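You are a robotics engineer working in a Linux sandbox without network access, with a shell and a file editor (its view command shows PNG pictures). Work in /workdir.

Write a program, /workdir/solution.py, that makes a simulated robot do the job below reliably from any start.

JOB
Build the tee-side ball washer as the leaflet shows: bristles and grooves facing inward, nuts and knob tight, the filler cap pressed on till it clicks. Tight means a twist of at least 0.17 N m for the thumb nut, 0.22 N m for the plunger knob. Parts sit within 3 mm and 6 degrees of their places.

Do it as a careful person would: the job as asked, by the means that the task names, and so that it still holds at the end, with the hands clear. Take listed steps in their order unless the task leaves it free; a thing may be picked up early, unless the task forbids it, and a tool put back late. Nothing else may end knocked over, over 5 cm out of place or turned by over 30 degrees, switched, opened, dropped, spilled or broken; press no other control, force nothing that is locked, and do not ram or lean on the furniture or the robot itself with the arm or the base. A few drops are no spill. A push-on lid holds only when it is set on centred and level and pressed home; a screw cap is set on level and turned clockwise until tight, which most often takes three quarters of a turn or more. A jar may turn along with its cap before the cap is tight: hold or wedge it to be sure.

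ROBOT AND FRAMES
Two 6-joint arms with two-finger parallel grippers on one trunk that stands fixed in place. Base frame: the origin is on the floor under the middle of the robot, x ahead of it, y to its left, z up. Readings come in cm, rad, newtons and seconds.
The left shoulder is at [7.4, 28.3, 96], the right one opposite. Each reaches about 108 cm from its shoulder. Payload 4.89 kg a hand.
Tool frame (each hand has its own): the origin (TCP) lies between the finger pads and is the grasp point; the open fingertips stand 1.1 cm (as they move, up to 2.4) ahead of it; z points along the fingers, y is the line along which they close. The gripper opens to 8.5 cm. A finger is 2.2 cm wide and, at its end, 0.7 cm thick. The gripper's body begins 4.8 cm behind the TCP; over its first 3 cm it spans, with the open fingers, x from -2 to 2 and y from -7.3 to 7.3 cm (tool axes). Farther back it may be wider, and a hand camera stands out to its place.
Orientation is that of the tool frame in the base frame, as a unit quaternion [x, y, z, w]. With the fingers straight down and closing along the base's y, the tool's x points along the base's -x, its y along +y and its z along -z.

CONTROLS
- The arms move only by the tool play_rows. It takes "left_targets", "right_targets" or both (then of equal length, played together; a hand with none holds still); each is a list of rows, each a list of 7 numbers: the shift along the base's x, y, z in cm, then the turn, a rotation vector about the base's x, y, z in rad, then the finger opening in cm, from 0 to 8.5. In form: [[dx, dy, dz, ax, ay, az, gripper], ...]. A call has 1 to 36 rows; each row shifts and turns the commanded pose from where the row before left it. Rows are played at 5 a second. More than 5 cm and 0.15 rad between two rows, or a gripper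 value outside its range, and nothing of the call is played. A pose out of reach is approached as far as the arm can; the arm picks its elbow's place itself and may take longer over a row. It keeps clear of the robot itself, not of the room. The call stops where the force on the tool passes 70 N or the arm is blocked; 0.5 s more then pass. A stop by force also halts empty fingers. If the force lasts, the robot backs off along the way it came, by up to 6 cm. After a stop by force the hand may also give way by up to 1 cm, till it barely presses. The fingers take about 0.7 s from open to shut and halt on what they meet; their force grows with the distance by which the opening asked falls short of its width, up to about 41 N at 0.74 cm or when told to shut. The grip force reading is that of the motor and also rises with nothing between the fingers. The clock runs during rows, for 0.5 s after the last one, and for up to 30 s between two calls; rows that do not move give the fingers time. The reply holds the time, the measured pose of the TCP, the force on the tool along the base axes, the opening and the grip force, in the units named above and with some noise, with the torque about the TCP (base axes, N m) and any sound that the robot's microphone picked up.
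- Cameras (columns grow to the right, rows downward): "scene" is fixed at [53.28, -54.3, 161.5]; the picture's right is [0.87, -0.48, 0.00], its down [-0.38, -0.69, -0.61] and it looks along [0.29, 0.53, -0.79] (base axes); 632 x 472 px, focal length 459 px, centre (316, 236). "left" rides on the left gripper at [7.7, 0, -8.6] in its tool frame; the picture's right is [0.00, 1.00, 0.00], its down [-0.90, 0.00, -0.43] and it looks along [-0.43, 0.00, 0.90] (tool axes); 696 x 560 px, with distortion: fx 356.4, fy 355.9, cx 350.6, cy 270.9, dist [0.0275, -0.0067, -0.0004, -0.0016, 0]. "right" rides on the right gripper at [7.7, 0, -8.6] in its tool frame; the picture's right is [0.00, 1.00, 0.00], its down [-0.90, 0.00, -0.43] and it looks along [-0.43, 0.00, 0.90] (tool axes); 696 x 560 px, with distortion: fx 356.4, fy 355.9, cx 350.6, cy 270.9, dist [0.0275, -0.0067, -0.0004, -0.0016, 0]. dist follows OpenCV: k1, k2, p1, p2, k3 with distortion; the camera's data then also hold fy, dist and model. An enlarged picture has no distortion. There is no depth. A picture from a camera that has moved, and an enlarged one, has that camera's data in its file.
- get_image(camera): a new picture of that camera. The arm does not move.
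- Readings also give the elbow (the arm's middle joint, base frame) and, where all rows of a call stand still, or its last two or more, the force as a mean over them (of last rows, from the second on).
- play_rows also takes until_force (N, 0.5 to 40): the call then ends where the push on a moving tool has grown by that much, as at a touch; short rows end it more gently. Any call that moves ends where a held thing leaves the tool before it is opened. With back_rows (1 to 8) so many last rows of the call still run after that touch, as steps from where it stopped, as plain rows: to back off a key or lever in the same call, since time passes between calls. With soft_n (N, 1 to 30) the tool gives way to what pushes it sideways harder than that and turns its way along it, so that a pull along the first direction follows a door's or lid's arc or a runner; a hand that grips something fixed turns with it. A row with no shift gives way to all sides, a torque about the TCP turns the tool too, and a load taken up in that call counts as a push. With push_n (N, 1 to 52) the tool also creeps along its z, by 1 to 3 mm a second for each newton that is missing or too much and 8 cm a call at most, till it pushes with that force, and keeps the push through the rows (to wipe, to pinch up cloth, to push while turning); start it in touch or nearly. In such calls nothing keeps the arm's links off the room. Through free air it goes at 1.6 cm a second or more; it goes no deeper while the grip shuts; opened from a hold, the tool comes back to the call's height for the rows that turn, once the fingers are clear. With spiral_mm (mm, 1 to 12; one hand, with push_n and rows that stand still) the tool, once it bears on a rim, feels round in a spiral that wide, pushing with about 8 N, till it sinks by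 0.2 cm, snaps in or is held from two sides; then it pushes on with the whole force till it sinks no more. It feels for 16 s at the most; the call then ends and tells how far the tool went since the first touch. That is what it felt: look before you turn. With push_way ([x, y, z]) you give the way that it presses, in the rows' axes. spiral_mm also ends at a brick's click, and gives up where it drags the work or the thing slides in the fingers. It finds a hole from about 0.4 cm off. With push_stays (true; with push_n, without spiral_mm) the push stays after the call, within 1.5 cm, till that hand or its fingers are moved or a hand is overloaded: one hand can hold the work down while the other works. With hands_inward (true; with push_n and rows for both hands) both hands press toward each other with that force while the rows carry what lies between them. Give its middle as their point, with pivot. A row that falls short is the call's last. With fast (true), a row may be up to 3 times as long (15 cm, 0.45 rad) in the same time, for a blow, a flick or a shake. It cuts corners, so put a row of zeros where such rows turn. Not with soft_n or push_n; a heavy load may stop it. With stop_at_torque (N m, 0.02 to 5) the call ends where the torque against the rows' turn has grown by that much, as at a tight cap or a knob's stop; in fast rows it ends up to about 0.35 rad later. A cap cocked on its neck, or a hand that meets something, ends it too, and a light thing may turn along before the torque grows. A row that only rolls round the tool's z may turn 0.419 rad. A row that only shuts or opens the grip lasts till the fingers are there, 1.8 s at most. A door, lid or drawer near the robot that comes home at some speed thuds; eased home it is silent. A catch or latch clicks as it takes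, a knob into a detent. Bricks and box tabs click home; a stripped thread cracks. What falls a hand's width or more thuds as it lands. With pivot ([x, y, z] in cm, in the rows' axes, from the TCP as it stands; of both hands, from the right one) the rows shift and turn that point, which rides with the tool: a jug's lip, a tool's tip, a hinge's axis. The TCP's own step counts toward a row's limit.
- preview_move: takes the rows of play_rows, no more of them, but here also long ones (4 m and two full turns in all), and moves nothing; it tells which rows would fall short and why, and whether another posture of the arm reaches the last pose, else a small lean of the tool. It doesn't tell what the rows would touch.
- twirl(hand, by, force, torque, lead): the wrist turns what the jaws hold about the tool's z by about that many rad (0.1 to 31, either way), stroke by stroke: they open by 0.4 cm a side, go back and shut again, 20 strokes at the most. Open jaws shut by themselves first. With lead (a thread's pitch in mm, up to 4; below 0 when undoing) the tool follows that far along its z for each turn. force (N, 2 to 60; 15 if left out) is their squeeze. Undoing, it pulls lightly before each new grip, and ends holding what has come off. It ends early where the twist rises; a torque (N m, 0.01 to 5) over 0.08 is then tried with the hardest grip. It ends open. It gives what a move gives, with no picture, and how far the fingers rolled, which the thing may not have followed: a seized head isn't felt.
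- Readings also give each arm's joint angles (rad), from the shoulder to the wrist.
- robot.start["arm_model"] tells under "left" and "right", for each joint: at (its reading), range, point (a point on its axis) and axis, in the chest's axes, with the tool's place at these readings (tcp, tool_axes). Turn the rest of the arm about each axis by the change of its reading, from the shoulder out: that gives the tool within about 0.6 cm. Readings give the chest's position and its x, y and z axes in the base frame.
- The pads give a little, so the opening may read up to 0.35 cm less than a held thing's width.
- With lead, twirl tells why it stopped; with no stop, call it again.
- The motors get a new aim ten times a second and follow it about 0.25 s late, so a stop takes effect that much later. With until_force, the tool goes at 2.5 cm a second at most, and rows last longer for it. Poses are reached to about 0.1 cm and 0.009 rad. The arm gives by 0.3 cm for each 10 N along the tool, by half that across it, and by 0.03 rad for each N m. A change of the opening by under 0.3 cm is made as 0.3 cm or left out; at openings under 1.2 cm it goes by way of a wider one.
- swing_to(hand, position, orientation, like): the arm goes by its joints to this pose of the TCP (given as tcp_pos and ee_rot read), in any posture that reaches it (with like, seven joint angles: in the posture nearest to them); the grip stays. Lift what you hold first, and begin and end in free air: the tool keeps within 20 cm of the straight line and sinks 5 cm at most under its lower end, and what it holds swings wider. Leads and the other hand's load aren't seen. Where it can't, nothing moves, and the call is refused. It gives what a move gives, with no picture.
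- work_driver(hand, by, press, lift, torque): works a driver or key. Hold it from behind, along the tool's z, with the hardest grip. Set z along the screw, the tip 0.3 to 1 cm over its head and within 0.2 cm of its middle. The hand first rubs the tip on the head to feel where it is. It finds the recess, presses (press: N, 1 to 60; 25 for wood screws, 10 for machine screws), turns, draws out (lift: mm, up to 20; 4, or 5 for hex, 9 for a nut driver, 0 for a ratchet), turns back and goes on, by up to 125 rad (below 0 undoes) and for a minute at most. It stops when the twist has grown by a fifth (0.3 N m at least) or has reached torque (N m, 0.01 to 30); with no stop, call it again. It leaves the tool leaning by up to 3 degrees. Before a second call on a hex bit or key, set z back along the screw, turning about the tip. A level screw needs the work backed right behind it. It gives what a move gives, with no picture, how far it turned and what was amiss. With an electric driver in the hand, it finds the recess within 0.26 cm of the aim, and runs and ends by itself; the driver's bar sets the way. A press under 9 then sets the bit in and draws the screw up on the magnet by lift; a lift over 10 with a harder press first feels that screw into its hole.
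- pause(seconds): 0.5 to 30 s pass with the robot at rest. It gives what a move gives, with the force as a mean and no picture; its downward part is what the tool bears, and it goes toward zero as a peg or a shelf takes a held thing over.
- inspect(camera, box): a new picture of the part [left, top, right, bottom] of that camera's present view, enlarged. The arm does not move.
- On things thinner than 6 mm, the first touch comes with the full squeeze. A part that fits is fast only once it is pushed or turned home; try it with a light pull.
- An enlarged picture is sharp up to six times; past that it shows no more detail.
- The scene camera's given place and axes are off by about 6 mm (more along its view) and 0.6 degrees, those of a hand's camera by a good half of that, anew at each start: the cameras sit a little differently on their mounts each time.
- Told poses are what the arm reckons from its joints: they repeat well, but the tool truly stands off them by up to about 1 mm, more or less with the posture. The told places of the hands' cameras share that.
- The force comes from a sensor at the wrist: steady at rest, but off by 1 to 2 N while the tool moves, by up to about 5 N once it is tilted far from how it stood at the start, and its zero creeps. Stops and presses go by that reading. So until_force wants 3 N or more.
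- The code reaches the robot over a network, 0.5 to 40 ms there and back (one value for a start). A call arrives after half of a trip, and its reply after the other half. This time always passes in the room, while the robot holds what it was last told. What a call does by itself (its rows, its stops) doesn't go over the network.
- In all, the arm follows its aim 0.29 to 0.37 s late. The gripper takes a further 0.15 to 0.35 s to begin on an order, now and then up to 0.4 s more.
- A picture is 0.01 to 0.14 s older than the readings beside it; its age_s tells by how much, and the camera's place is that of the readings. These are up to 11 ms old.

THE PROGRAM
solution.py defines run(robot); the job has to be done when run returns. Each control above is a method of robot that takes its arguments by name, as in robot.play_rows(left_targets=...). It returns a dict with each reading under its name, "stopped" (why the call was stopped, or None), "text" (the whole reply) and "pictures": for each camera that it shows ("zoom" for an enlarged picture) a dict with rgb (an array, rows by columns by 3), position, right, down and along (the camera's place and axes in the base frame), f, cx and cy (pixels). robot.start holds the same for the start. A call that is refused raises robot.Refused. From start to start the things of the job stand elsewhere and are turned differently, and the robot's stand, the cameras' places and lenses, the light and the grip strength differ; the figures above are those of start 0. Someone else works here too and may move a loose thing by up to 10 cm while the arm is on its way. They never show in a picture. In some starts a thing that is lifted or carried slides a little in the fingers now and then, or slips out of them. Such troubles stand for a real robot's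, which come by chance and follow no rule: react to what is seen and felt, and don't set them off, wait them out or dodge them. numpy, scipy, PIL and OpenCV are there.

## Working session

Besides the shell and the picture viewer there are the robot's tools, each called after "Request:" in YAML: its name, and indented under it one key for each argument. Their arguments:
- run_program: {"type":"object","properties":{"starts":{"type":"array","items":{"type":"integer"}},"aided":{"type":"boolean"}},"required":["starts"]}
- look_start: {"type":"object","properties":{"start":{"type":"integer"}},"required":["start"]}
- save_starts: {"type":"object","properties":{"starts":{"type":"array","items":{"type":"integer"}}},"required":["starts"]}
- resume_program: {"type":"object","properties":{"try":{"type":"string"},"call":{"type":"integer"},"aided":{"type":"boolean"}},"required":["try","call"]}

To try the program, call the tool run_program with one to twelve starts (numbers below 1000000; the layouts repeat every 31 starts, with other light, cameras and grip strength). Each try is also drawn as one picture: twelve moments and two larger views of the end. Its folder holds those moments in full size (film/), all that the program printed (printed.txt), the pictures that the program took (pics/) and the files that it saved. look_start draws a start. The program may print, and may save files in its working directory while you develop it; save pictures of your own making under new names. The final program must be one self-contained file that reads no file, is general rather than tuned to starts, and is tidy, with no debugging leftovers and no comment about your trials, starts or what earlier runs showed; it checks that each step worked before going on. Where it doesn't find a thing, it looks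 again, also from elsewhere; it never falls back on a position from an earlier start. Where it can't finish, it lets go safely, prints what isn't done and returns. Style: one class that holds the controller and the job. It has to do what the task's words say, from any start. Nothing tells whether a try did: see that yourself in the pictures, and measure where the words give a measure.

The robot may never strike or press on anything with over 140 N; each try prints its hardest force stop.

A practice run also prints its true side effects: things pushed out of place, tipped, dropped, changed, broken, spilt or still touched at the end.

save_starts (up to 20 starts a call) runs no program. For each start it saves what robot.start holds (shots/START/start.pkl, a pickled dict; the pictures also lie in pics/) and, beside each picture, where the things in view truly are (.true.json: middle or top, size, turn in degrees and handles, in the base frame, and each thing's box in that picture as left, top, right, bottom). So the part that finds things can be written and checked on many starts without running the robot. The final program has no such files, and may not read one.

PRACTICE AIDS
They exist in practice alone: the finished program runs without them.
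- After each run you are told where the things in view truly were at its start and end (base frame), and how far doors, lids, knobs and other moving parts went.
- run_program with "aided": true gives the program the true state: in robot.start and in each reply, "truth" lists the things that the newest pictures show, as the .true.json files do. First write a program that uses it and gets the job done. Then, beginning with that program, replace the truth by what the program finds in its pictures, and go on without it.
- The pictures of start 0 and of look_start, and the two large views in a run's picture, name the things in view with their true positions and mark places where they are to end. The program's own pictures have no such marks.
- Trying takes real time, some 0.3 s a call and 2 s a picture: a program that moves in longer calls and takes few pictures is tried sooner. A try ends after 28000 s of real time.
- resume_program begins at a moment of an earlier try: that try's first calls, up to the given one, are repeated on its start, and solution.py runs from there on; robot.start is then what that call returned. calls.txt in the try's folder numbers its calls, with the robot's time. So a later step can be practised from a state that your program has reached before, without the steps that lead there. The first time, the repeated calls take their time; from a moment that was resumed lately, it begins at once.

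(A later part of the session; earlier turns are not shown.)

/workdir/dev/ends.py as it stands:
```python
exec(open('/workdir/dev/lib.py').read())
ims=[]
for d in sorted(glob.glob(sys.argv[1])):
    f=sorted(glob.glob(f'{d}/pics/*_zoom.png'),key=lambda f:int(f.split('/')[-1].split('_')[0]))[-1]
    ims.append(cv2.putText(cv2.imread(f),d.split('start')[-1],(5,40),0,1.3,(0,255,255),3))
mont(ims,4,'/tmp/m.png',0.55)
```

Request:
run_program:
  starts: [1042,1044,1045,1046,1047,1048,1049,1050,1051,1052,1053,1054]

```text
start 1042: the program ran to its end; ended at 1765 s after 533 calls; force stops 0; side effects: none; picture: runs/034_start1042/film.png
truly, at the start (base frame, cm): washer tub middle [83.2, 8.4, 81.5], turned -50.0 degrees; brush strip middle [78.7, 40.4, 80.4], turned -99.0 degrees; brush strip middle [77.9, 35.4, 80.4], turned -99.0 degrees; brush strip middle [77.1, 30.5, 80.4], turned -99.0 degrees; brush strip middle [76.3, 25.5, 80.4], turned -99.0 degrees; guide rail middle [71.3, 42.6, 80.4], turned -99.0 degrees; guide rail middle [70.6, 38.1, 80.4], turned -99.0 degrees; ball paddle middle [69.1, 29.2, 82.8], turned -99.0 degrees; lid gasket middle [91.4, -12.8, 75.4], turned 154.0 degrees; washer cover middle [65.2, 1.5, 75.6], turned 98.0 degrees; splash bumper middle [74.6, -15.6, 74.4], turned 22.0 degrees; thumb nut middle [66.9, -15.2, 74.5], turned -95.0 degrees; thumb nut middle [83.7, -23.7, 74.5], turned -72.0 degrees; thumb nut middle [76.4, -8.0, 74.5], turned -93.0 degrees; thumb nut middle [108.8, -17.2, 74.5], turned 94.0 degrees; plunger knob middle [72.8, -30.7, 77.0], turned -173.0 degrees
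truly, at the end (base frame, cm): washer tub middle [70.2, 4.2, 81.5], turned -49.0 degrees; brush strip middle [67.6, 3.7, 81.2], turned 131.0 degrees; brush strip middle [69.3, 1.7, 81.2], turned 131.0 degrees; brush strip middle [71.0, 6.8, 81.2], turned -49.0 degrees; brush strip middle [72.8, 4.7, 81.2], turned -49.0 degrees; guide rail middle [67.9, 6.8, 81.2], turned 130.0 degrees; guide rail middle [72.3, 1.7, 81.2], turned -48.0 degrees; ball paddle middle [70.2, 4.2, 83.6], turned -48.0 degrees; lid gasket middle [70.1, 4.3, 86.0], turned -50.0 degrees; washer cover middle [70.2, 4.4, 87.8], turned -49.0 degrees; splash bumper middle [70.2, 4.2, 89.9], turned -49.0 degrees; thumb nut middle [70.6, 10.5, 88.3], turned -90.0 degrees; thumb nut middle [63.3, 5.8, 88.3], turned -154.0 degrees; thumb nut middle [76.4, 3.8, 88.3], turned -152.0 degrees; thumb nut middle [70.7, -2.8, 88.3], turned 77.0 degrees; plunger knob middle [70.2, 4.2, 92.4], turned -166.0 degrees
The ball washer is built.

start 1044: the program ran to its end; ended at 1930 s after 843 calls; force stops 0; side effects: none; picture: runs/034_start1044/film.png
truly, at the start (base frame, cm): washer tub middle [87.7, 19.4, 81.5], turned 175.0 degrees; brush strip middle [79.7, 49.1, 80.4], turned -67.0 degrees; brush strip middle [81.7, 44.5, 80.4], turned -67.0 degrees; brush strip middle [83.6, 39.9, 80.4], turned -67.0 degrees; brush strip middle [85.6, 35.3, 80.4], turned -67.0 degrees; guide rail middle [72.3, 47.0, 80.4], turned -67.0 degrees; guide rail middle [74.0, 42.9, 80.4], turned -67.0 degrees; ball paddle middle [77.5, 34.6, 82.8], turned -67.0 degrees; lid gasket middle [93.3, -5.3, 75.3], turned 162.0 degrees; washer cover middle [65.4, -4.6, 75.6], turned -86.0 degrees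; splash bumper middle [84.1, 8.1, 74.4], turned 176.0 degrees; thumb nut middle [97.9, -19.4, 74.5], turned -104.0 degrees; thumb nut middle [78.7, -23.9, 75.5], turned 14.0 degrees; thumb nut middle [85.0, -25.7, 75.5], turned 174.0 degrees; thumb nut middle [61.5, -31.6, 74.5], turned 13.0 degrees; plunger knob middle [82.9, -17.3, 77.0], turned -117.0 degrees
truly, at the end (base frame, cm): washer tub middle [70.6, 5.8, 81.5], turned 155.0 degrees; brush strip middle [72.7, 7.3, 81.2], turned -25.0 degrees; brush strip middle [70.4, 8.4, 81.2], turned -25.0 degrees; brush strip middle [70.8, 3.1, 81.2], turned 155.0 degrees; brush strip middle [68.3, 4.3, 81.2], turned 155.0 degrees; guide rail middle [73.6, 4.4, 81.2], turned -25.0 degrees; guide rail middle [67.4, 7.2, 81.2], turned 155.0 degrees; ball paddle middle [70.6, 5.7, 83.6], turned -25.0 degrees; lid gasket middle [70.5, 5.6, 86.0], turned 155.0 degrees; washer cover middle [70.6, 5.7, 87.8], turned 155.0 degrees; splash bumper middle [69.1, 28.7, 74.4], turned 176.0 degrees; thumb nut middle [97.9, -19.4, 74.5], turned -104.0 degrees; thumb nut middle [64.7, 3.6, 88.3], turned 31.0 degrees; thumb nut middle [77.5, 7.1, 88.3], turned -179.0 degrees; thumb nut middle [72.7, -0.1, 88.3], turned 18.0 degrees; plunger knob middle [82.9, -17.3, 77.0], turned -117.0 degrees
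Trouble: the thumb nut is not to be seen
Trouble: the thumb nut is not to be seen
Trouble: the thumb nut is not to be seen
Trouble: the thumb nut is not to be seen
Trouble: the thumb nut is not to be seen
Trouble: the thumb nut is not to be seen
Trouble: the thumb nut is not to be seen
Trouble: the thumb nut is not to be seen
Giving up: the thumb nut is not to be seen. Not done: thumb nut, filler cap, bumper, knob.

start 1045: the program ran to its end; ended at 1858 s after 596 calls; force stops 0; side effects: none; picture: runs/034_start1045/film.png
truly, at the start (base frame, cm): washer tub middle [86.7, 0.8, 81.5], turned 155.0 degrees; brush strip middle [83.3, 33.3, 80.4], turned -114.0 degrees; brush strip middle [81.3, 28.7, 80.4], turned -114.0 degrees; brush strip middle [79.2, 24.1, 80.4], turned -114.0 degrees; brush strip middle [77.2, 19.6, 80.4], turned -114.0 degrees; guide rail middle [76.7, 37.3, 80.4], turned -114.0 degrees; guide rail middle [74.9, 33.2, 80.4], turned -114.0 degrees; ball paddle middle [71.2, 25.0, 82.8], turned -114.0 degrees; lid gasket middle [95.7, -17.9, 75.4], turned 31.0 degrees; washer cover middle [79.7, -19.4, 75.6], turned -88.0 degrees; splash bumper middle [89.6, -48.7, 74.4], turned -153.0 degrees; thumb nut middle [64.9, -31.9, 74.5], turned 174.0 degrees; thumb nut middle [72.6, -7.6, 74.5], turned -49.0 degrees; thumb nut middle [72.8, -31.7, 75.5], turned 18.0 degrees; thumb nut middle [69.7, -18.8, 74.5], turned 61.0 degrees; plunger knob middle [79.2, -52.1, 76.0], turned -2.0 degrees
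truly, at the end (base frame, cm): washer tub middle [77.3, 4.5, 81.5], turned 139.0 degrees; brush strip middle [79.7, 5.5, 81.2], turned -41.0 degrees; brush strip middle [77.7, 7.2, 81.2], turned -41.0 degrees; brush strip middle [76.7, 1.9, 81.2], turned 139.0 degrees; brush strip middle [74.8, 3.6, 81.2], turned 139.0 degrees; guide rail middle [79.8, 2.3, 81.2], turned -40.0 degrees; guide rail middle [74.7, 6.7, 81.2], turned 138.0 degrees; ball paddle middle [77.3, 4.5, 83.6], turned 141.0 degrees; lid gasket middle [77.1, 4.5, 86.0], turned 140.0 degrees; washer cover middle [77.2, 4.5, 87.8], turned 139.0 degrees; splash bumper middle [77.2, 4.5, 89.9], turned 140.0 degrees; thumb nut middle [75.7, 11.4, 88.3], turned -167.0 degrees; thumb nut middle [71.1, 4.1, 88.3], turned -139.0 degrees; thumb nut middle [77.7, -1.7, 88.3], turned 22.0 degrees; thumb nut middle [84.3, 4.0, 88.3], turned 82.0 degrees; plunger knob middle [77.3, 4.5, 92.4], turned 0.0 degrees
Trouble: stopped in row 7 (left hand): the held thing left the tool; the commanded pose is now the measured one
Trouble: the tub did not slide freely
Trouble: the fingers have no good hold of the gasket
The ball washer is built.

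start 1046: the program ran to its end; ended at 1693 s after 508 calls; force stops 0; side effects: none; picture: runs/034_start1046/film.png
truly, at the start (base frame, cm): washer tub middle [89.7, 5.4, 81.5], turned 54.0 degrees; brush strip middle [91.1, 35.1, 80.4], turned -130.0 degrees; brush strip middle [87.9, 31.3, 80.4], turned -130.0 degrees; brush strip middle [84.7, 27.4, 80.4], turned -130.0 degrees; brush strip middle [81.5, 23.6, 80.4], turned -130.0 degrees; guide rail middle [85.8, 40.8, 80.4], turned -130.0 degrees; guide rail middle [82.9, 37.3, 80.4], turned -130.0 degrees; ball paddle middle [77.2, 30.4, 82.8], turned -130.0 degrees; lid gasket middle [86.2, -14.4, 75.4], turned -86.0 degrees; washer cover middle [68.7, -0.6, 75.6], turned -114.0 degrees; splash bumper middle [73.1, -14.6, 74.4], turned -122.0 degrees; thumb nut middle [75.1, -45.7, 74.5], turned 171.0 degrees; thumb nut middle [70.0, -43.1, 74.5], turned 111.0 degrees; thumb nut middle [83.2, -43.6, 74.5], turned -73.0 degrees; thumb nut middle [81.2, -33.5, 75.5], turned 121.0 degrees; plunger knob middle [95.9, -37.6, 76.0], turned 102.0 degrees
truly, at the end (base frame, cm): washer tub middle [72.3, 3.5, 81.5], turned 56.0 degrees; brush strip middle [73.4, 1.1, 81.2], turned -124.0 degrees; brush strip middle [75.0, 3.4, 81.2], turned -124.0 degrees; guide rail middle [70.4, 0.7, 81.2], turned -124.0 degrees; guide rail middle [74.2, 6.3, 81.2], turned 57.0 degrees; lid gasket middle [72.2, 3.6, 86.0], turned 56.0 degrees; washer cover middle [72.3, 3.6, 87.8], turned 56.0 degrees; splash bumper middle [72.2, 3.4, 89.9], turned -126.0 degrees; thumb nut middle [72.6, -3.6, 88.3], turned -158.0 degrees; thumb nut middle [71.1, 9.6, 88.3], turned 125.0 degrees; thumb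 nut middle [78.9, 5.9, 88.3], turned -58.0 degrees; thumb nut middle [66.2, 2.3, 88.3], turned 122.0 degrees; plunger knob middle [72.3, 3.5, 92.4], turned 105.0 degrees; filler cap middle [75.2, 1.6, 88.5], turned -167.0 degrees
The ball washer is built.

start 1047: the program ran to its end; ended at 2293 s after 700 calls; force stops 0; side effects: none; picture: runs/034_start1047/film.png
truly, at the start (base frame, cm): washer tub middle [80.7, 5.2, 81.5], turned -85.0 degrees; brush strip middle [74.4, 42.3, 80.4], turned -60.0 degrees; brush strip middle [76.9, 37.9, 80.4], turned -60.0 degrees; brush strip middle [79.5, 33.6, 80.4], turned -60.0 degrees; brush strip middle [82.0, 29.3, 80.4], turned -60.0 degrees; guide rail middle [67.3, 39.3, 80.4], turned -60.0 degrees; guide rail middle [69.6, 35.4, 80.4], turned -60.0 degrees; ball paddle middle [74.1, 27.6, 82.8], turned -60.0 degrees; lid gasket middle [99.0, -17.2, 74.8], turned -82.0 degrees; washer cover middle [69.5, -11.9, 75.6], turned -95.0 degrees; splash bumper middle [82.9, -11.0, 75.2], turned 36.0 degrees; thumb nut middle [100.3, -33.7, 74.5], turned 62.0 degrees; thumb nut middle [85.1, -37.2, 75.5], turned -14.0 degrees; thumb nut middle [90.9, -45.9, 74.5], turned 78.0 degrees; thumb nut middle [79.3, -21.4, 74.5], turned 164.0 degrees; plunger knob middle [74.9, -43.1, 76.0], turned -110.0 degrees
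truly, at the end (base frame, cm): washer tub middle [69.3, 7.1, 81.5], turned -87.0 degrees; brush strip middle [67.0, 8.4, 81.2], turned 93.0 degrees; brush strip middle [67.1, 5.6, 81.2], turned 93.0 degrees; brush strip middle [71.6, 8.6, 81.2], turned -87.0 degrees; brush strip middle [71.7, 6.0, 81.2], turned -87.0 degrees; guide rail middle [69.1, 10.5, 81.2], turned 92.0 degrees; guide rail middle [69.5, 3.8, 81.2], turned -87.0 degrees; ball paddle middle [69.3, 7.1, 83.6], turned -85.0 degrees; lid gasket middle [69.4, 7.1, 86.0], turned -87.0 degrees; washer cover middle [69.4, 7.1, 87.8], turned -87.0 degrees; splash bumper middle [69.4, 7.1, 89.9], turned -87.0 degrees; thumb nut middle [65.4, 1.2, 88.3], turned 10.0 degrees; thumb nut middle [74.0, 3.0, 88.3], turned -18.0 degrees; thumb nut middle [73.5, 11.8, 88.3], turned -1.0 degrees; thumb nut middle [64.8, 12.6, 88.3], turned -112.0 degrees; plunger knob middle [69.4, 7.1, 92.4], turned -92.0 degrees
Trouble: the cover is not where it was
Trouble: stopped in row 5 (right hand): the held thing left the tool; the commanded pose is now the measured one
Trouble: the thumb nut is not where it was
Trouble: the tub is not where it was
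The ball washer is built.

start 1048: the program ran to its end; ended at 1806 s after 578 calls; force stops 0; side effects: none; picture: runs/034_start1048/film.png
truly, at the start (base frame, cm): washer tub middle [95.3, 13.3, 81.5], turned -6.0 degrees; brush strip middle [80.6, 40.9, 80.4], turned -105.0 degrees; brush strip middle [79.3, 36.1, 80.4], turned -105.0 degrees; brush strip middle [78.0, 31.3, 80.4], turned -105.0 degrees; brush strip middle [76.7, 26.4, 80.4], turned -105.0 degrees; guide rail middle [73.4, 43.9, 80.4], turned -105.0 degrees; guide rail middle [72.2, 39.5, 80.4], turned -105.0 degrees; ball paddle middle [69.9, 30.8, 82.8], turned -105.0 degrees; lid gasket middle [96.5, -11.0, 74.9], turned -76.0 degrees; washer cover middle [73.4, 13.3, 75.6], turned -18.0 degrees; splash bumper middle [67.4, -11.7, 74.4], turned 114.0 degrees; thumb nut middle [72.6, -18.7, 74.5], turned 16.0 degrees; thumb nut middle [70.1, -0.3, 74.5], turned -6.0 degrees; thumb nut middle [72.3, -47.5, 74.5], turned 45.0 degrees; thumb nut middle [84.8, -47.4, 74.5], turned -158.0 degrees; plunger knob middle [80.4, -26.4, 77.0], turned -49.0 degrees
truly, at the end (base frame, cm): washer tub middle [72.1, 3.4, 81.5], turned -4.0 degrees; brush strip middle [70.5, 1.2, 81.2], turned 176.0 degrees; brush strip middle [73.2, 1.0, 81.2], turned 176.0 degrees; brush strip middle [70.9, 5.8, 81.2], turned -4.0 degrees; brush strip middle [73.7, 5.6, 81.2], turned -4.0 degrees; guide rail middle [68.7, 3.7, 81.2], turned 175.0 degrees; guide rail middle [75.5, 3.1, 81.2], turned -4.0 degrees; ball paddle middle [72.1, 3.4, 83.6], turned -3.0 degrees; lid gasket middle [72.1, 3.5, 86.0], turned -5.0 degrees; washer cover middle [72.1, 3.5, 87.8], turned -4.0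 degrees; splash bumper middle [72.1, 3.4, 89.9], turned -4.0 degrees; thumb nut middle [76.8, 7.5, 88.3], turned 34.0 degrees; thumb nut middle [68.0, 8.2, 88.3], turned -16.0 degrees; thumb nut middle [66.1, -0.3, 88.3], turned 78.0 degrees; thumb nut middle [77.4, -1.2, 88.3], turned -140.0 degrees; plunger knob middle [72.1, 3.4, 92.4], turned -44.0 degrees
Trouble: the filler cap does not sit well in the hand
Trouble: the filler cap does not sit well in the hand
The ball washer is built.

start 1049: the program ran to its end; ended at 1853 s after 611 calls; force stops 0; side effects: none; picture: runs/034_start1049/film.png
truly, at the start (base frame, cm): washer tub middle [85.7, 10.8, 81.5], turned 3.0 degrees; brush strip middle [84.6, 37.3, 80.4], turned -90.0 degrees; brush strip middle [84.6, 32.3, 80.4], turned -90.0 degrees; brush strip middle [84.6, 27.3, 80.4], turned -90.0 degrees; brush strip middle [84.6, 22.3, 80.4], turned -90.0 degrees; guide rail middle [77.0, 38.4, 80.4], turned -90.0 degrees; guide rail middle [77.0, 33.9, 80.4], turned -90.0 degrees; ball paddle middle [76.9, 24.9, 82.8], turned -90.0 degrees; lid gasket middle [90.3, -5.8, 74.9], turned -25.0 degrees; washer cover middle [69.2, -12.1, 75.6], turned -169.0 degrees; splash bumper middle [64.6, -23.2, 75.2], turned -171.0 degrees; thumb nut middle [72.0, 4.0, 74.5], turned -141.0 degrees; thumb nut middle [60.9, -30.3, 74.5], turned 123.0 degrees; thumb nut middle [86.7, -34.4, 75.5], turned 5.0 degrees; thumb nut middle [97.6, -20.6, 74.5], turned -94.0 degrees; plunger knob middle [101.2, -34.4, 76.0], turned 64.0 degrees
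truly, at the end (base frame, cm): washer tub middle [70.1, 4.8, 81.5], turned -21.0 degrees; brush strip middle [68.0, 3.1, 81.2], turned 159.0 degrees; brush strip middle [70.5, 2.2, 81.2], turned 159.0 degrees; brush strip middle [69.7, 7.4, 81.2], turned -21.0 degrees; brush strip middle [72.2, 6.5, 81.2], turned -21.0 degrees; guide rail middle [67.0, 6.0, 81.2], turned 159.0 degrees; guide rail middle [73.3, 3.6, 81.2], turned -22.0 degrees; ball paddle middle [70.2, 4.7, 83.6], turned -19.0 degrees; lid gasket middle [70.1, 4.8, 86.0], turned -20.0 degrees; washer cover middle [70.1, 4.8, 87.8], turned -21.0 degrees; splash bumper middle [70.1, 4.7, 89.9], turned 161.0 degrees; thumb nut middle [63.3, 2.9, 88.3], turned 167.0 degrees; thumb nut middle [75.8, 7.3, 88.3], turned 124.0 degrees; thumb nut middle [67.6, 10.5, 88.3], turned 32.0 degrees; thumb nut middle [73.9, -1.2, 88.3], turned 2.0 degrees; plunger knob middle [70.1, 4.7, 92.4], turned 75.0 degrees
Trouble: the bumper is not where it was
The ball washer is built.

start 1050: the program ran to its end; ended at 1781 s after 562 calls; force stops 0; side effects: none; picture: runs/034_start1050/film.png
truly, at the start (base frame, cm): washer tub middle [90.8, 8.7, 81.5], turned -19.0 degrees; brush strip middle [82.9, 39.6, 80.4], turned -100.0 degrees; brush strip middle [82.0, 34.7, 80.4], turned -100.0 degrees; brush strip middle [81.1, 29.8, 80.4], turned -100.0 degrees; brush strip middle [80.2, 24.8, 80.4], turned -100.0 degrees; guide rail middle [75.5, 41.9, 80.4], turned -100.0 degrees; guide rail middle [74.7, 37.5, 80.4], turned -100.0 degrees; ball paddle middle [73.1, 28.6, 82.8], turned -100.0 degrees; lid gasket middle [91.1, -16.3, 75.3], turned -39.0 degrees; washer cover middle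 [68.6, -4.4, 75.6], turned 6.0 degrees; splash bumper middle [60.0, -16.4, 74.4], turned 94.0 degrees; thumb nut middle [75.6, -15.8, 74.5], turned 151.0 degrees; thumb nut middle [70.3, -15.0, 74.5], turned -42.0 degrees; thumb nut middle [71.6, -42.9, 74.5], turned -59.0 degrees; thumb nut middle [81.3, -41.8, 74.5], turned -72.0 degrees; plunger knob middle [78.6, -48.0, 76.0], turned -141.0 degrees
truly, at the end (base frame, cm): washer tub middle [72.9, 2.8, 81.5], turned -22.0 degrees; brush strip middle [70.8, 1.1, 81.2], turned 158.0 degrees; brush strip middle [73.3, 0.1, 81.2], turned 158.0 degrees; brush strip middle [72.5, 5.4, 81.2], turned -22.0 degrees; brush strip middle [74.9, 4.5, 81.2], turned -22.0 degrees; guide rail middle [69.7, 4.0, 81.2], turned 158.0 degrees; guide rail middle [76.0, 1.5, 81.2], turned -21.0 degrees; ball paddle middle [73.0, 2.7, 83.6], turned -21.0 degrees; lid gasket middle [72.8, 2.8, 86.0], turned -22.0 degrees; washer cover middle [73.0, 2.9, 87.8], turned -22.0 degrees; splash bumper middle [73.0, 2.8, 89.9], turned 159.0 degrees; thumb nut middle [70.4, 8.5, 88.3], turned 177.0 degrees; thumb nut middle [76.6, -3.2, 88.3], turned -34.0 degrees; thumb nut middle [78.6, 5.3, 88.3], turned -28.0 degrees; thumb nut middle [66.0, 1.0, 88.3], turned -102.0 degrees; plunger knob middle [73.0, 2.8, 92.4], turned -133.0 degrees
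The ball washer is built.

start 1051: the program ran to its end; ended at 1827 s after 529 calls; force stops 0; side effects: none; picture: runs/034_start1051/film.png
truly, at the start (base frame, cm): washer tub middle [78.5, 16.3, 81.5], turned -42.0 degrees; brush strip middle [84.1, 50.8, 80.4], turned -62.0 degrees; brush strip middle [86.5, 46.4, 80.4], turned -62.0 degrees; brush strip middle [88.8, 42.0, 80.4], turned -62.0 degrees; brush strip middle [91.1, 37.6, 80.4], turned -62.0 degrees; guide rail middle [76.9, 48.1, 80.4], turned -62.0 degrees; guide rail middle [79.0, 44.2, 80.4], turned -62.0 degrees; ball paddle middle [83.2, 36.2, 82.8], turned -62.0 degrees; lid gasket middle [92.9, -13.1, 75.2], turned -107.0 degrees; washer cover middle [70.3, -3.6, 75.6], turned -88.0 degrees; splash bumper middle [64.1, -32.9, 74.4], turned 111.0 degrees; thumb nut middle [81.6, -35.5, 74.5], turned -136.0 degrees; thumb nut middle [74.3, -34.6, 74.5], turned 56.0 degrees; thumb nut middle [64.7, 9.5, 74.5], turned -162.0 degrees; thumb nut middle [74.3, -28.9, 74.8], turned 170.0 degrees; plunger knob middle [98.5, 8.6, 76.0], turned 81.0 degrees
truly, at the end (base frame, cm): washer tub middle [78.5, 16.4, 81.5], turned -42.0 degrees; brush strip middle [76.0, 15.6, 81.2], turned 138.0 degrees; brush strip middle [77.9, 13.8, 81.2], turned 138.0 degrees; brush strip middle [79.1, 19.0, 81.2], turned -42.0 degrees; brush strip middle [81.1, 17.2, 81.2], turned -42.0 degrees; guide rail middle [81.0, 14.1, 81.2], turned -42.0 degrees; ball paddle middle [78.5, 16.4, 83.6], turned -41.0 degrees; lid gasket middle [78.6, 16.4, 86.0], turned -42.0 degrees; washer cover middle [78.6, 16.5, 87.8], turned -42.0 degrees; splash bumper middle [78.6, 16.5, 89.9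], turned 138.0 degrees; thumb nut middle [78.2, 22.6, 88.3], turned -166.0 degrees; thumb nut middle [71.4, 17.1, 88.3], turned -34.0 degrees; thumb nut middle [84.7, 16.7, 88.3], turned 174.0 degrees; thumb nut middle [79.9, 9.5, 88.3], turned -63.0 degrees; plunger knob middle [78.6, 16.4, 92.4], turned 132.0 degrees; filler cap middle [76.2, 13.9, 88.5], turned 130.0 degrees
The ball washer is built.

start 1052: the program ran to its end; ended at 1733 s after 514 calls; force stops 0; side effects: none; picture: runs/034_start1052/film.png
truly, at the start (base frame, cm): washer tub middle [71.3, -0.4, 81.5], turned -169.0 degrees; brush strip middle [90.7, 40.3, 80.4], turned -69.0 degrees; brush strip middle [92.5, 35.6, 80.4], turned -69.0 degrees; brush strip middle [94.3, 30.9, 80.4], turned -69.0 degrees; brush strip middle [96.1, 26.3, 80.4], turned -69.0 degrees; guide rail middle [83.2, 38.4, 80.4], turned -69.0 degrees; guide rail middle [84.8, 34.2, 80.4], turned -69.0 degrees; ball paddle middle [88.1, 25.8, 82.8], turned -69.0 degrees; lid gasket middle [93.1, -14.6, 74.9], turned 117.0 degrees; washer cover middle [92.7, 8.1, 75.6], turned 94.0 degrees; splash bumper middle [62.2, -33.6, 74.4], turned 108.0 degrees; thumb nut middle [75.0, -45.2, 74.5], turned -178.0 degrees; thumb nut middle [88.0, -30.4, 75.5], turned -54.0 degrees; thumb nut middle [65.7, -17.8, 74.5], turned -54.0 degrees; thumb nut middle [80.4, -43.7, 74.5], turned -101.0 degrees; plunger knob middle [102.5, -39.8, 76.0], turned 88.0 degrees
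truly, at the end (base frame, cm): washer tub middle [71.3, -0.4, 81.5], turned -169.0 degrees; brush strip middle [72.2, 2.1, 81.2], turned 11.0 degrees; brush strip middle [69.6, 1.6, 81.2], turned 11.0 degrees; brush strip middle [73.0, -2.4, 81.2], turned -169.0 degrees; brush strip middle [70.5, -3.0, 81.2], turned -169.0 degrees; guide rail middle [74.6, 0.3, 81.2], turned 11.0 degrees; guide rail middle [68.0, -1.1, 81.2], turned -169.0 degrees; ball paddle middle [71.4, -0.4, 83.6], turned 13.0 degrees; lid gasket middle [71.2, -0.5, 86.0], turned -169.0 degrees; washer cover middle [71.3, -0.5, 87.8], turned -169.0 degrees; splash bumper middle [71.3, -0.5, 89.9], turned -169.0 degrees; thumb nut middle [76.4, -3.9, 88.3], turned 168.0 degrees; thumb nut middle [67.8, -5.6, 88.3], turned -30.0 degrees; thumb nut middle [76.1, 4.8, 88.3], turned -29.0 degrees; thumb nut middle [64.9, 2.6, 88.3], turned -80.0 degrees; plunger knob middle [71.4, -0.4, 92.4], turned 102.0 degrees
The ball washer is built.

start 1053: the program ran to its end; ended at 1905 s after 596 calls; force stops 0; side effects: none; picture: runs/034_start1053/film.png
truly, at the start (base frame, cm): washer tub middle [88.9, 6.8, 81.5], turned -145.0 degrees; brush strip middle [89.2, 42.4, 80.4], turned -81.0 degrees; brush strip middle [90.0, 37.5, 80.4], turned -81.0 degrees; brush strip middle [90.8, 32.6, 80.4], turned -81.0 degrees; brush strip middle [91.6, 27.6, 80.4], turned -81.0 degrees; guide rail middle [81.5, 42.2, 80.4], turned -81.0 degrees; guide rail middle [82.2, 37.8, 80.4], turned -81.0 degrees; ball paddle middle [83.7, 28.9, 82.8], turned -81.0 degrees; lid gasket middle [85.8, -12.9, 75.4], turned -79.0 degrees; washer cover middle [68.0, -5.9, 75.6], turned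 26.0 degrees; splash bumper middle [61.4, -34.6, 74.4], turned 130.0 degrees; thumb nut middle [105.2, -36.6, 74.5], turned -128.0 degrees; thumb nut middle [80.5, -42.1, 74.5], turned 145.0 degrees; thumb nut middle [83.5, -31.3, 75.5], turned 125.0 degrees; thumb nut middle [88.9, -40.4, 74.5], turned -161.0 degrees; plunger knob middle [97.2, -13.3, 76.0], turned -17.0 degrees
truly, at the end (base frame, cm): washer tub middle [73.1, 4.3, 81.5], turned -127.0 degrees; brush strip middle [72.1, 6.8, 81.2], turned 53.0 degrees; brush strip middle [70.5, 4.7, 81.2], turned 53.0 degrees; brush strip middle [75.8, 4.0, 81.2], turned -127.0 degrees; brush strip middle [74.1, 1.8, 81.2], turned -127.0 degrees; guide rail middle [75.2, 7.0, 81.2], turned 52.0 degrees; guide rail middle [71.1, 1.6, 81.2], turned -126.0 degrees; ball paddle middle [73.1, 4.3, 83.6], turned 54.0 degrees; lid gasket middle [73.2, 4.2, 86.0], turned -127.0 degrees; washer cover middle [73.2, 4.2, 87.8], turned -127.0 degrees; splash bumper middle [73.1, 4.2, 89.9], turned -129.0 degrees; thumb nut middle [66.3, 2.3, 88.3], turned -86.0 degrees; thumb nut middle [73.2, 11.4, 88.3], turned -144.0 degrees; thumb nut middle [74.0, -1.8, 88.3], turned 152.0 degrees; thumb nut middle [79.3, 5.2, 88.3], turned -113.0 degrees; plunger knob middle [73.1, 4.3, 92.4], turned -60.0 degrees
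The ball washer is built.

start 1054: the program ran to its end; ended at 1780 s after 572 calls; force stops 0; side effects: none; picture: runs/034_start1054/film.png
truly, at the start (base frame, cm): washer tub middle [86.9, 20.0, 81.5], turned 177.0 degrees; brush strip middle [73.8, 47.2, 80.4], turned -91.0 degrees; brush strip middle [73.7, 42.2, 80.4], turned -91.0 degrees; brush strip middle [73.6, 37.2, 80.4], turned -91.0 degrees; brush strip middle [73.6, 32.2, 80.4], turned -91.0 degrees; guide rail middle [66.1, 48.3, 80.4], turned -91.0 degrees; guide rail middle [66.1, 43.8, 80.4], turned -91.0 degrees; ball paddle middle [65.9, 34.8, 82.8], turned -91.0 degrees; lid gasket middle [91.7, -8.9, 74.9], turned 9.0 degrees; washer cover middle [66.5, -2.6, 75.6], turned -31.0 degrees; splash bumper middle [87.6, -28.9, 75.4], turned -62.0 degrees; thumb nut middle [82.0, 4.8, 74.5], turned -100.0 degrees; thumb nut middle [96.2, -26.6, 74.5], turned -97.0 degrees; thumb nut middle [62.9, 17.8, 74.5], turned -54.0 degrees; thumb nut middle [71.1, -26.5, 75.5], turned -78.0 degrees; plunger knob middle [76.1, -37.0, 76.0], turned -62.0 degrees
truly, at the end (base frame, cm): washer tub middle [71.6, 4.3, 81.5], turned 168.0 degrees; brush strip middle [73.5, 6.3, 81.2], turned -12.0 degrees; brush strip middle [70.8, 6.9, 81.2], turned -12.0 degrees; brush strip middle [72.5, 1.8, 81.2], turned 168.0 degrees; brush strip middle [69.9, 2.3, 81.2], turned 168.0 degrees; guide rail middle [75.0, 3.6, 81.2], turned -11.0 degrees; guide rail middle [68.3, 5.0, 81.2], turned 170.0 degrees; ball paddle middle [71.7, 4.3, 83.6], turned -11.0 degrees; lid gasket middle [71.6, 4.3, 86.0], turned 169.0 degrees; washer cover middle [71.7, 4.3, 87.8], turned 169.0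 degrees; splash bumper middle [71.7, 4.4, 89.9], turned -11.0 degrees; thumb nut middle [78.1, 7.3, 88.3], turned 80.0 degrees; thumb nut middle [66.9, 9.6, 88.3], turned -159.0 degrees; thumb nut middle [66.4, 0.9, 88.3], turned -48.0 degrees; thumb nut middle [75.1, -0.9, 88.3], turned -90.0 degrees; plunger knob middle [71.7, 4.3, 92.4], turned -63.0 degrees
Trouble: the filler cap does not sit well in the hand
Trouble: the filler cap does not sit well in the hand
The ball washer is built.
```

```bash
cd /workdir && python dev/ends.py 'runs/034*'; ls runs/034_start1044 runs/034_start1044/film; ls runs/034_start1044/pics | wc -l; ls runs/034_start1044/pics | tail -40; tail -60 runs/034_start1044/calls.txt | cut -c1-200
```

```text
runs/034_start1044:
calls.txt
film
film.png
pics
printed.txt
solution.py

runs/034_start1044/film:
00_0s.png
01_44s.png
02_101s.png
03_192s.png
04_286s.png
05_396s.png
06_546s.png
07_840s.png
08_1152s.png
09_1425s.png
10_1668s.png
11_1930s.png
698
864_zoom.json
864_zoom.png
865_zoom.json
865_zoom.png
868_zoom.json
868_zoom.png
870_zoom.json
870_zoom.png
872_zoom.json
872_zoom.png
874_zoom.json
874_zoom.png
875_zoom.json
875_zoom.png
877_zoom.json
877_zoom.png
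878_zoom.json
878_zoom.png
881_zoom.json
881_zoom.png
883_zoom.json
883_zoom.png
885_zoom.json
885_zoom.png
887_zoom.json
887_zoom.png
888_zoom.json
888_zoom.png
890_zoom.json
890_zoom.png
891_zoom.json
891_zoom.png
893_zoom.json
893_zoom.png
894_zoom.json
894_zoom.png
896_zoom.json
896_zoom.png
897_zoom.json
897_zoom.png
784 1839.6 s inspect
785 1839.7 s inspect
786 1842.2 s play_rows
787 1842.2 s inspect
788 1842.3 s inspect
789 1845.2 s play_rows
790 1846.0 s play_rows
791 1849.0 s play_rows
792 1849.0 s inspect
793 1849.1 s inspect
794 1851.8 s play_rows
795 1851.8 s inspect
796 1851.9 s inspect
797 1854.5 s play_rows
798 1856.5 s play_rows
799 1856.6 s inspect
800 1860.1 s play_rows
801 1860.2 s inspect
802 1866.1 s play_rows
803 1866.2 s inspect
804 1866.2 s inspect
805 1868.8 s play_rows
806 1868.8 s inspect
807 1868.8 s inspect
808 1873.4 s play_rows
809 1875.5 s play_rows
810 1875.5 s inspect
811 1879.5 s play_rows
812 1879.5 s inspect
813 1883.2 s play_rows
814 1883.3 s inspect
815 1889.4 s play_rows
816 1889.4 s inspect
817 1889.5 s inspect
818 1892.1 s play_rows
819 1892.2 s inspect
820 1892.2 s inspect
821 1896.5 s play_rows
822 1899.4 s play_rows
823 1899.4 s inspect
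824 1903.2 s play_rows
825 1903.2 s inspect
826 1906.5 s play_rows
827 1906.6 s inspect
828 1911.6 s play_rows
829 1911.7 s inspect
830 1911.7 s inspect
831 1914.2 s play_rows
832 1914.3 s inspect
833 1914.3 s inspect
834 1918.6 s play_rows
835 1918.6 s inspect
836 1918.7 s inspect
837 1921.2 s play_rows
838 1921.2 s inspect
839 1921.3 s inspect
840 1924.0 s play_rows
841 1927.1 s play_rows
842 1928.0 s play_rows
843 1930.3 s play_rows
```

View /workdir/runs/034_start1044/film.png

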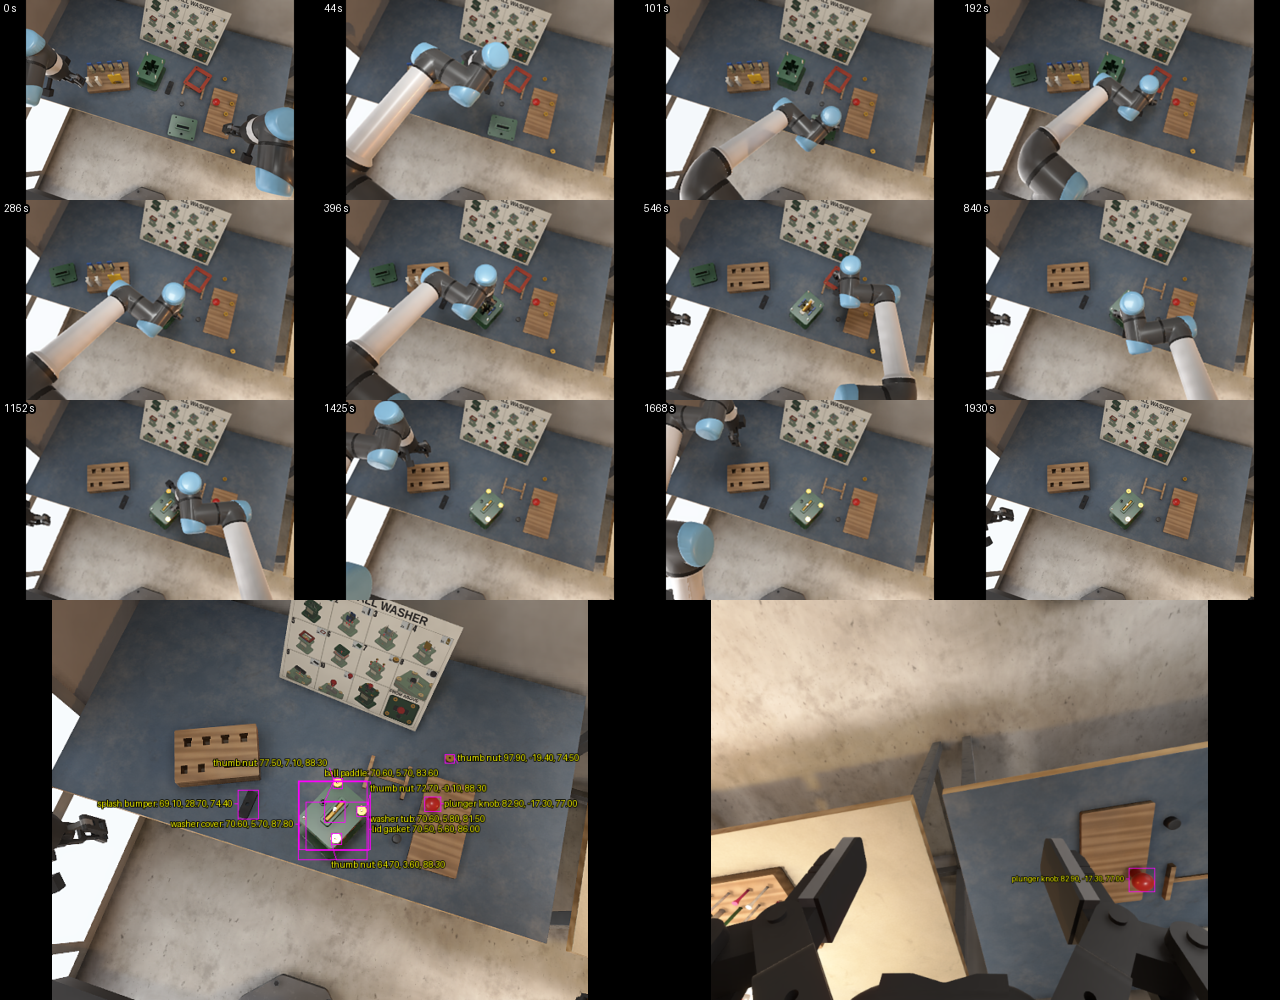

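View /tmp/m.png

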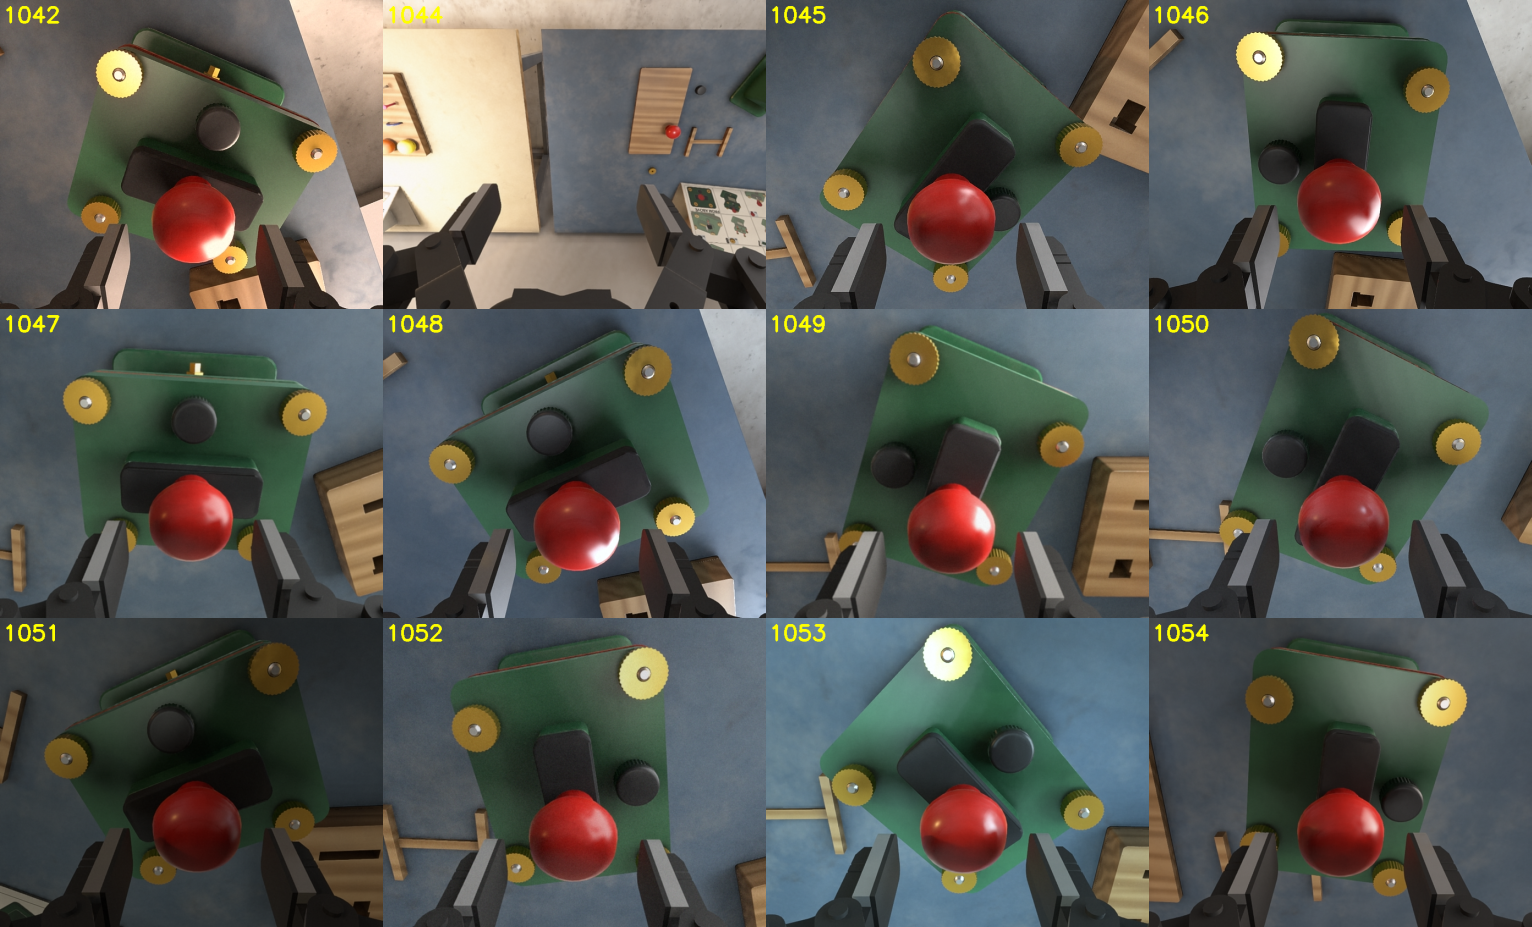

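```bash
cd /workdir && ls src dev && cat dev/build.sh && grep -n "^    def \|^def \|^class " solution.py
```

```text
dev:
L
a.png
b.png
base0.py
build.sh
drops.py
e1.py
e2.py
e3.py
ends.py
fit0.py
full.py
l0.png
l1.png
l2.png
l3.png
lib.py
loads.py
m0.png
m1.png
m2.png
m9.pkl
mont.py
nuts.py
seq.py
sift_cal.py
src_021
sub.py
sum.py
t1.py
t2.py
t3.py
t4.py
t5.py
t6.py
t7.py
tail.py
truth.py
u1.py
u2.py
u3.py
u4.py
v1.py
v10.py
v11.py
v12.py
v13.py
v14.py
v15.py
v16.py
v17.py
v18.py
v19.py
v2.py
v20.py
v21.py
v22.py
v23.py
v3.py
v30.py
v31.py
v32.py
v33.py
v4.py
v5.py
v6.py
v7.py
v8.py
v9.py
vis.py
x1.py
x2.py
x3.py
x4.py
x5.py
x6.py
x7.py
x8.py
x9.py
x_survey.py

src:
a_geometry.py
b_vision.py
c_find.py
d_arm.py
e_plan.py
m_core.py
n_job.py
o_run.py
#!/bin/bash
cd /workdir; cat $(ls src/[a-y]_*.py) ${1:+dev/tail.py dev/$1} > solution.py; python -m py_compile solution.py && wc -l solution.py
23:def pose(at=(0, 0, 0), turn=(0, 0, 0)):
31:def level(x, y, z, degrees=0.0):
35:def unit(v):
39:def frame(at, z, y):
46:def inverse(T):
50:def apply(T, points):
54:def shifted(T, by):
58:def turned(T, turn, about):
63:def turn_between(A, B):
67:def angle(a, b):
71:def swing(a, b):
76:def yaw_of(T):
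82:def oblong(hx, hy, r=0.0, at=(0, 0)):
91:def circle(r, at=(0, 0), sides=24):
96:def ring(outline, z):
100:def edge_samples(a, b, normal_1, normal_2, step):
109:def convex(corners):
116:def skin(solid, step=0.4):
127:def loft(rings, step, ends=(True, True), colour=None, solid=True):
143:def prism(outline, z0, z1, step, **options):
147:def lathe(profile, step, at=(0, 0), sides=24, **options):
151:def filler(outline, z0, z1, colour=None):
156:def mouth(outline, z, facing, step):
163:def moved(piece, T):
172:def model(*pieces):
182:def mirrored(quarter):
256:def tipped(*degrees, axes=(X,)):
260:def lying(*rolls):
264:def grip(at, across, width, depth, cost=0.0):
269:def part(name, colour, seen_at, rests=tipped(0), leans=(), twins=(), alike=(), round=False, grips=(),
339:def make_view(picture, mount):
351:def camera_of(view):
355:def project(view, points):
361:def rays(view, pixels):
366:def sample(image, pixels):
371:def in_picture(view, pixels, border=3):
375:def screened(points, eye, bodies):
396:def visible_edges(view, kind, T, others):
412:def find_edges(view, points, directions, reach):
436:def fit(views, kind, T, spread, reaches, others=(), axes=np.eye(3), pivot=None, mount=None):
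492:def ramp(value, start, end):
496:def bench_colour(view):
508:def colours_of(view):
529:def paint(canvas, to_pixels, solids, T, value=1):
536:def blocked(view, others=()):
545:def contrast_template(mask, rim):
554:def cell_place(cells):
558:def place_cell(points):
562:def plan_map(views, colour, z, others=()):
578:def largest_region(mask):
587:def morph(mask, operation, size):
592:def surroundings(views, others):
626:def coloured(kind):
630:def resting(kind, rotation, at):
637:def sightings(views, kind, area, others=()):
658:def silhouette_search(views, kind, near, slack, rotations, heights, others):
696:def attitudes(kind, sort):
711:def same_colour(kind, things):
715:def recognise(views, kind, guess, slack, others, sorts, hints=()):
721:    def refine(T, overlap, tilt, reaches):
756:def colour_share(view, kind, T, others):
765:def glimpses(views, kind, at, area, others):
787:def settled(kind, T):
798:def apart(kind, A, B):
807:def distinct(kind, rotations):
827:def posture(hand, at, z):
840:def roll_of(hand, T):
845:def rolled(hand, at, z, roll):
851:def reaches(hand, T, spare=0.0):
857:def fingertip(opening):
862:def gripper_boxes(*openings):
878:def box_distance(points, middle, half):
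885:def clearance(hand, T, boxes, cloud, enough=3.0):
902:def load_clearance(kind, T, cloud, enough=3.0):
910:def glide(hand, A, B, step=4.6, turn=0.14):
915:    def between(s):
927:def line(A, B, step=1.0, turn=0.1):
934:def drawn_in(hand, T):
947:def grasps(kind, T):
980:def forms(kind, T, step=15):
988:def gripped(kind, T, hold):
996:def set_down_attitudes(kind, T, across):
1010:def handy(hand, kind, rest, cloud):
1020:def jaw_room(hand, T, width, cloud, margins=(2.0, 1.2, 0.7)):
1034:def way_in(hand, G, width, rise, cloud, rest):
1047:def picks(hands, thing, cloud, rest, failed, further_cost):
1070:def dragging(hands, thing, cloud, area):
1077:    def room(shift):
1099:def placing(hand, kind, in_hand, hold, seat, cloud, budget=99, slack=4):
1121:def parking(hand, kind, in_hand, hold, T, spots, cloud, budget=99):
1145:def footprint(T, to, margin):
1153:class Washer:
1156:    def __init__(self, robot):
1180:    def read(self, hand, what):
1183:    def tool(self, hand):
1186:    def rows(self, hand, poses):
1191:    def send(self, rows, **options):
1202:    def play(self, hand, poses, opening=None, **options):
1207:    def move(self, hand, poses, opening=None, **options):
1213:    def cloud(self, without=()):
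1218:    def others(self, *without):
1221:    def room(self, hand, T, boxes, cloud):
1228:    def route(self, hand, goal, opening):
1258:    def free_fingers(self, hand, opening):
1266:    def travel(self, hand, goal, opening=None):
1273:    def go(self, hand, goal, opening=None):
1280:    def park(self, hand):
1286:    def look(self, hand, at=None, radius=None):
1302:    def viewpoint(self, hand, at, distance, unlike=(), roll=None, slant=0.0, without=()):
1330:    def close_views(self, hand, at, radius, count=2, without=()):
1338:    def wide_views(self):
1357:    def add(self, kind, T, state):
1361:    def forget(self, thing):
1364:    def lose(self, thing):
1368:    def standing(self, views, kind, others=(), least=0.4):
1386:    def carry(stand, riders, T):
1391:    def set_tub(self, T):
1394:    def calibrate(self, hand):
1413:    def see_bench(self, views):
1417:    def take_stock(self, views):
1436:    def nearer_hand(self, at):
1439:    def locate(self, thing):
1459:    def hunt(self, kind, place):
1478:    def missing(self, kind):
1482:    def find(self, kind):
1499:    def get_bearings(self):
1529:    def grip_holds(self, hand):
1532:    def take(self, thing, pick):
1556:    def aim(self, hand, goal, point=(0, 0, 0), within=0.055):
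1568:    def measure_load(self, hand):
1595:    def let_go(self, hand, state, margin, back=3.0):
1602:    def free_spots(self, thing, keep_free=None):
1625:    def set_down(self, hand, keep_free=None):
1642:    def bring_near(self, thing, keep_free=None):
1653:    def drag(self, thing):
1669:    def best_stand(self):
1695:    def draw_tub(self, place):
1724:    def fitted(self, kind):
1727:    def examine(self, hand):
1740:    def bring_tub_near(self):
1757:    def fetch(self, kind, seat):
1773:    def seated(self, view, thing):
1779:    def seat_in(self, view, kind, seat):
1788:    def line_up(self, hand, seat):
1810:    def height(self):
1815:    def lower(self, hand, to, force, step=0.1):
1822:    def sink(self, hand, depth, force, step=0.1):
1825:    def slip_on(self, hand, way, tries):
1845:    def put_on(self, kind, seat):
1864:    def stand_over(self, at, opening):
1876:    def gauge(self, hand, thing):
1903:    def top_of(self, thing):
1906:    def press(self, thing, force):
1922:    def press_home(self, thing):
1936:    def screw_down(self, thing):
1954:    def fit_part(self, kind, seat):
1966:    def back_off(self, hand):
1988:    def follow(self, views, stand):
2005:    def recover(self, keep):
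2021:    def persist(self, step, kind=None, *arguments):
2036:    def build(self):
2050:    def withdraw(self, hand):
2059:def run(robot):
```

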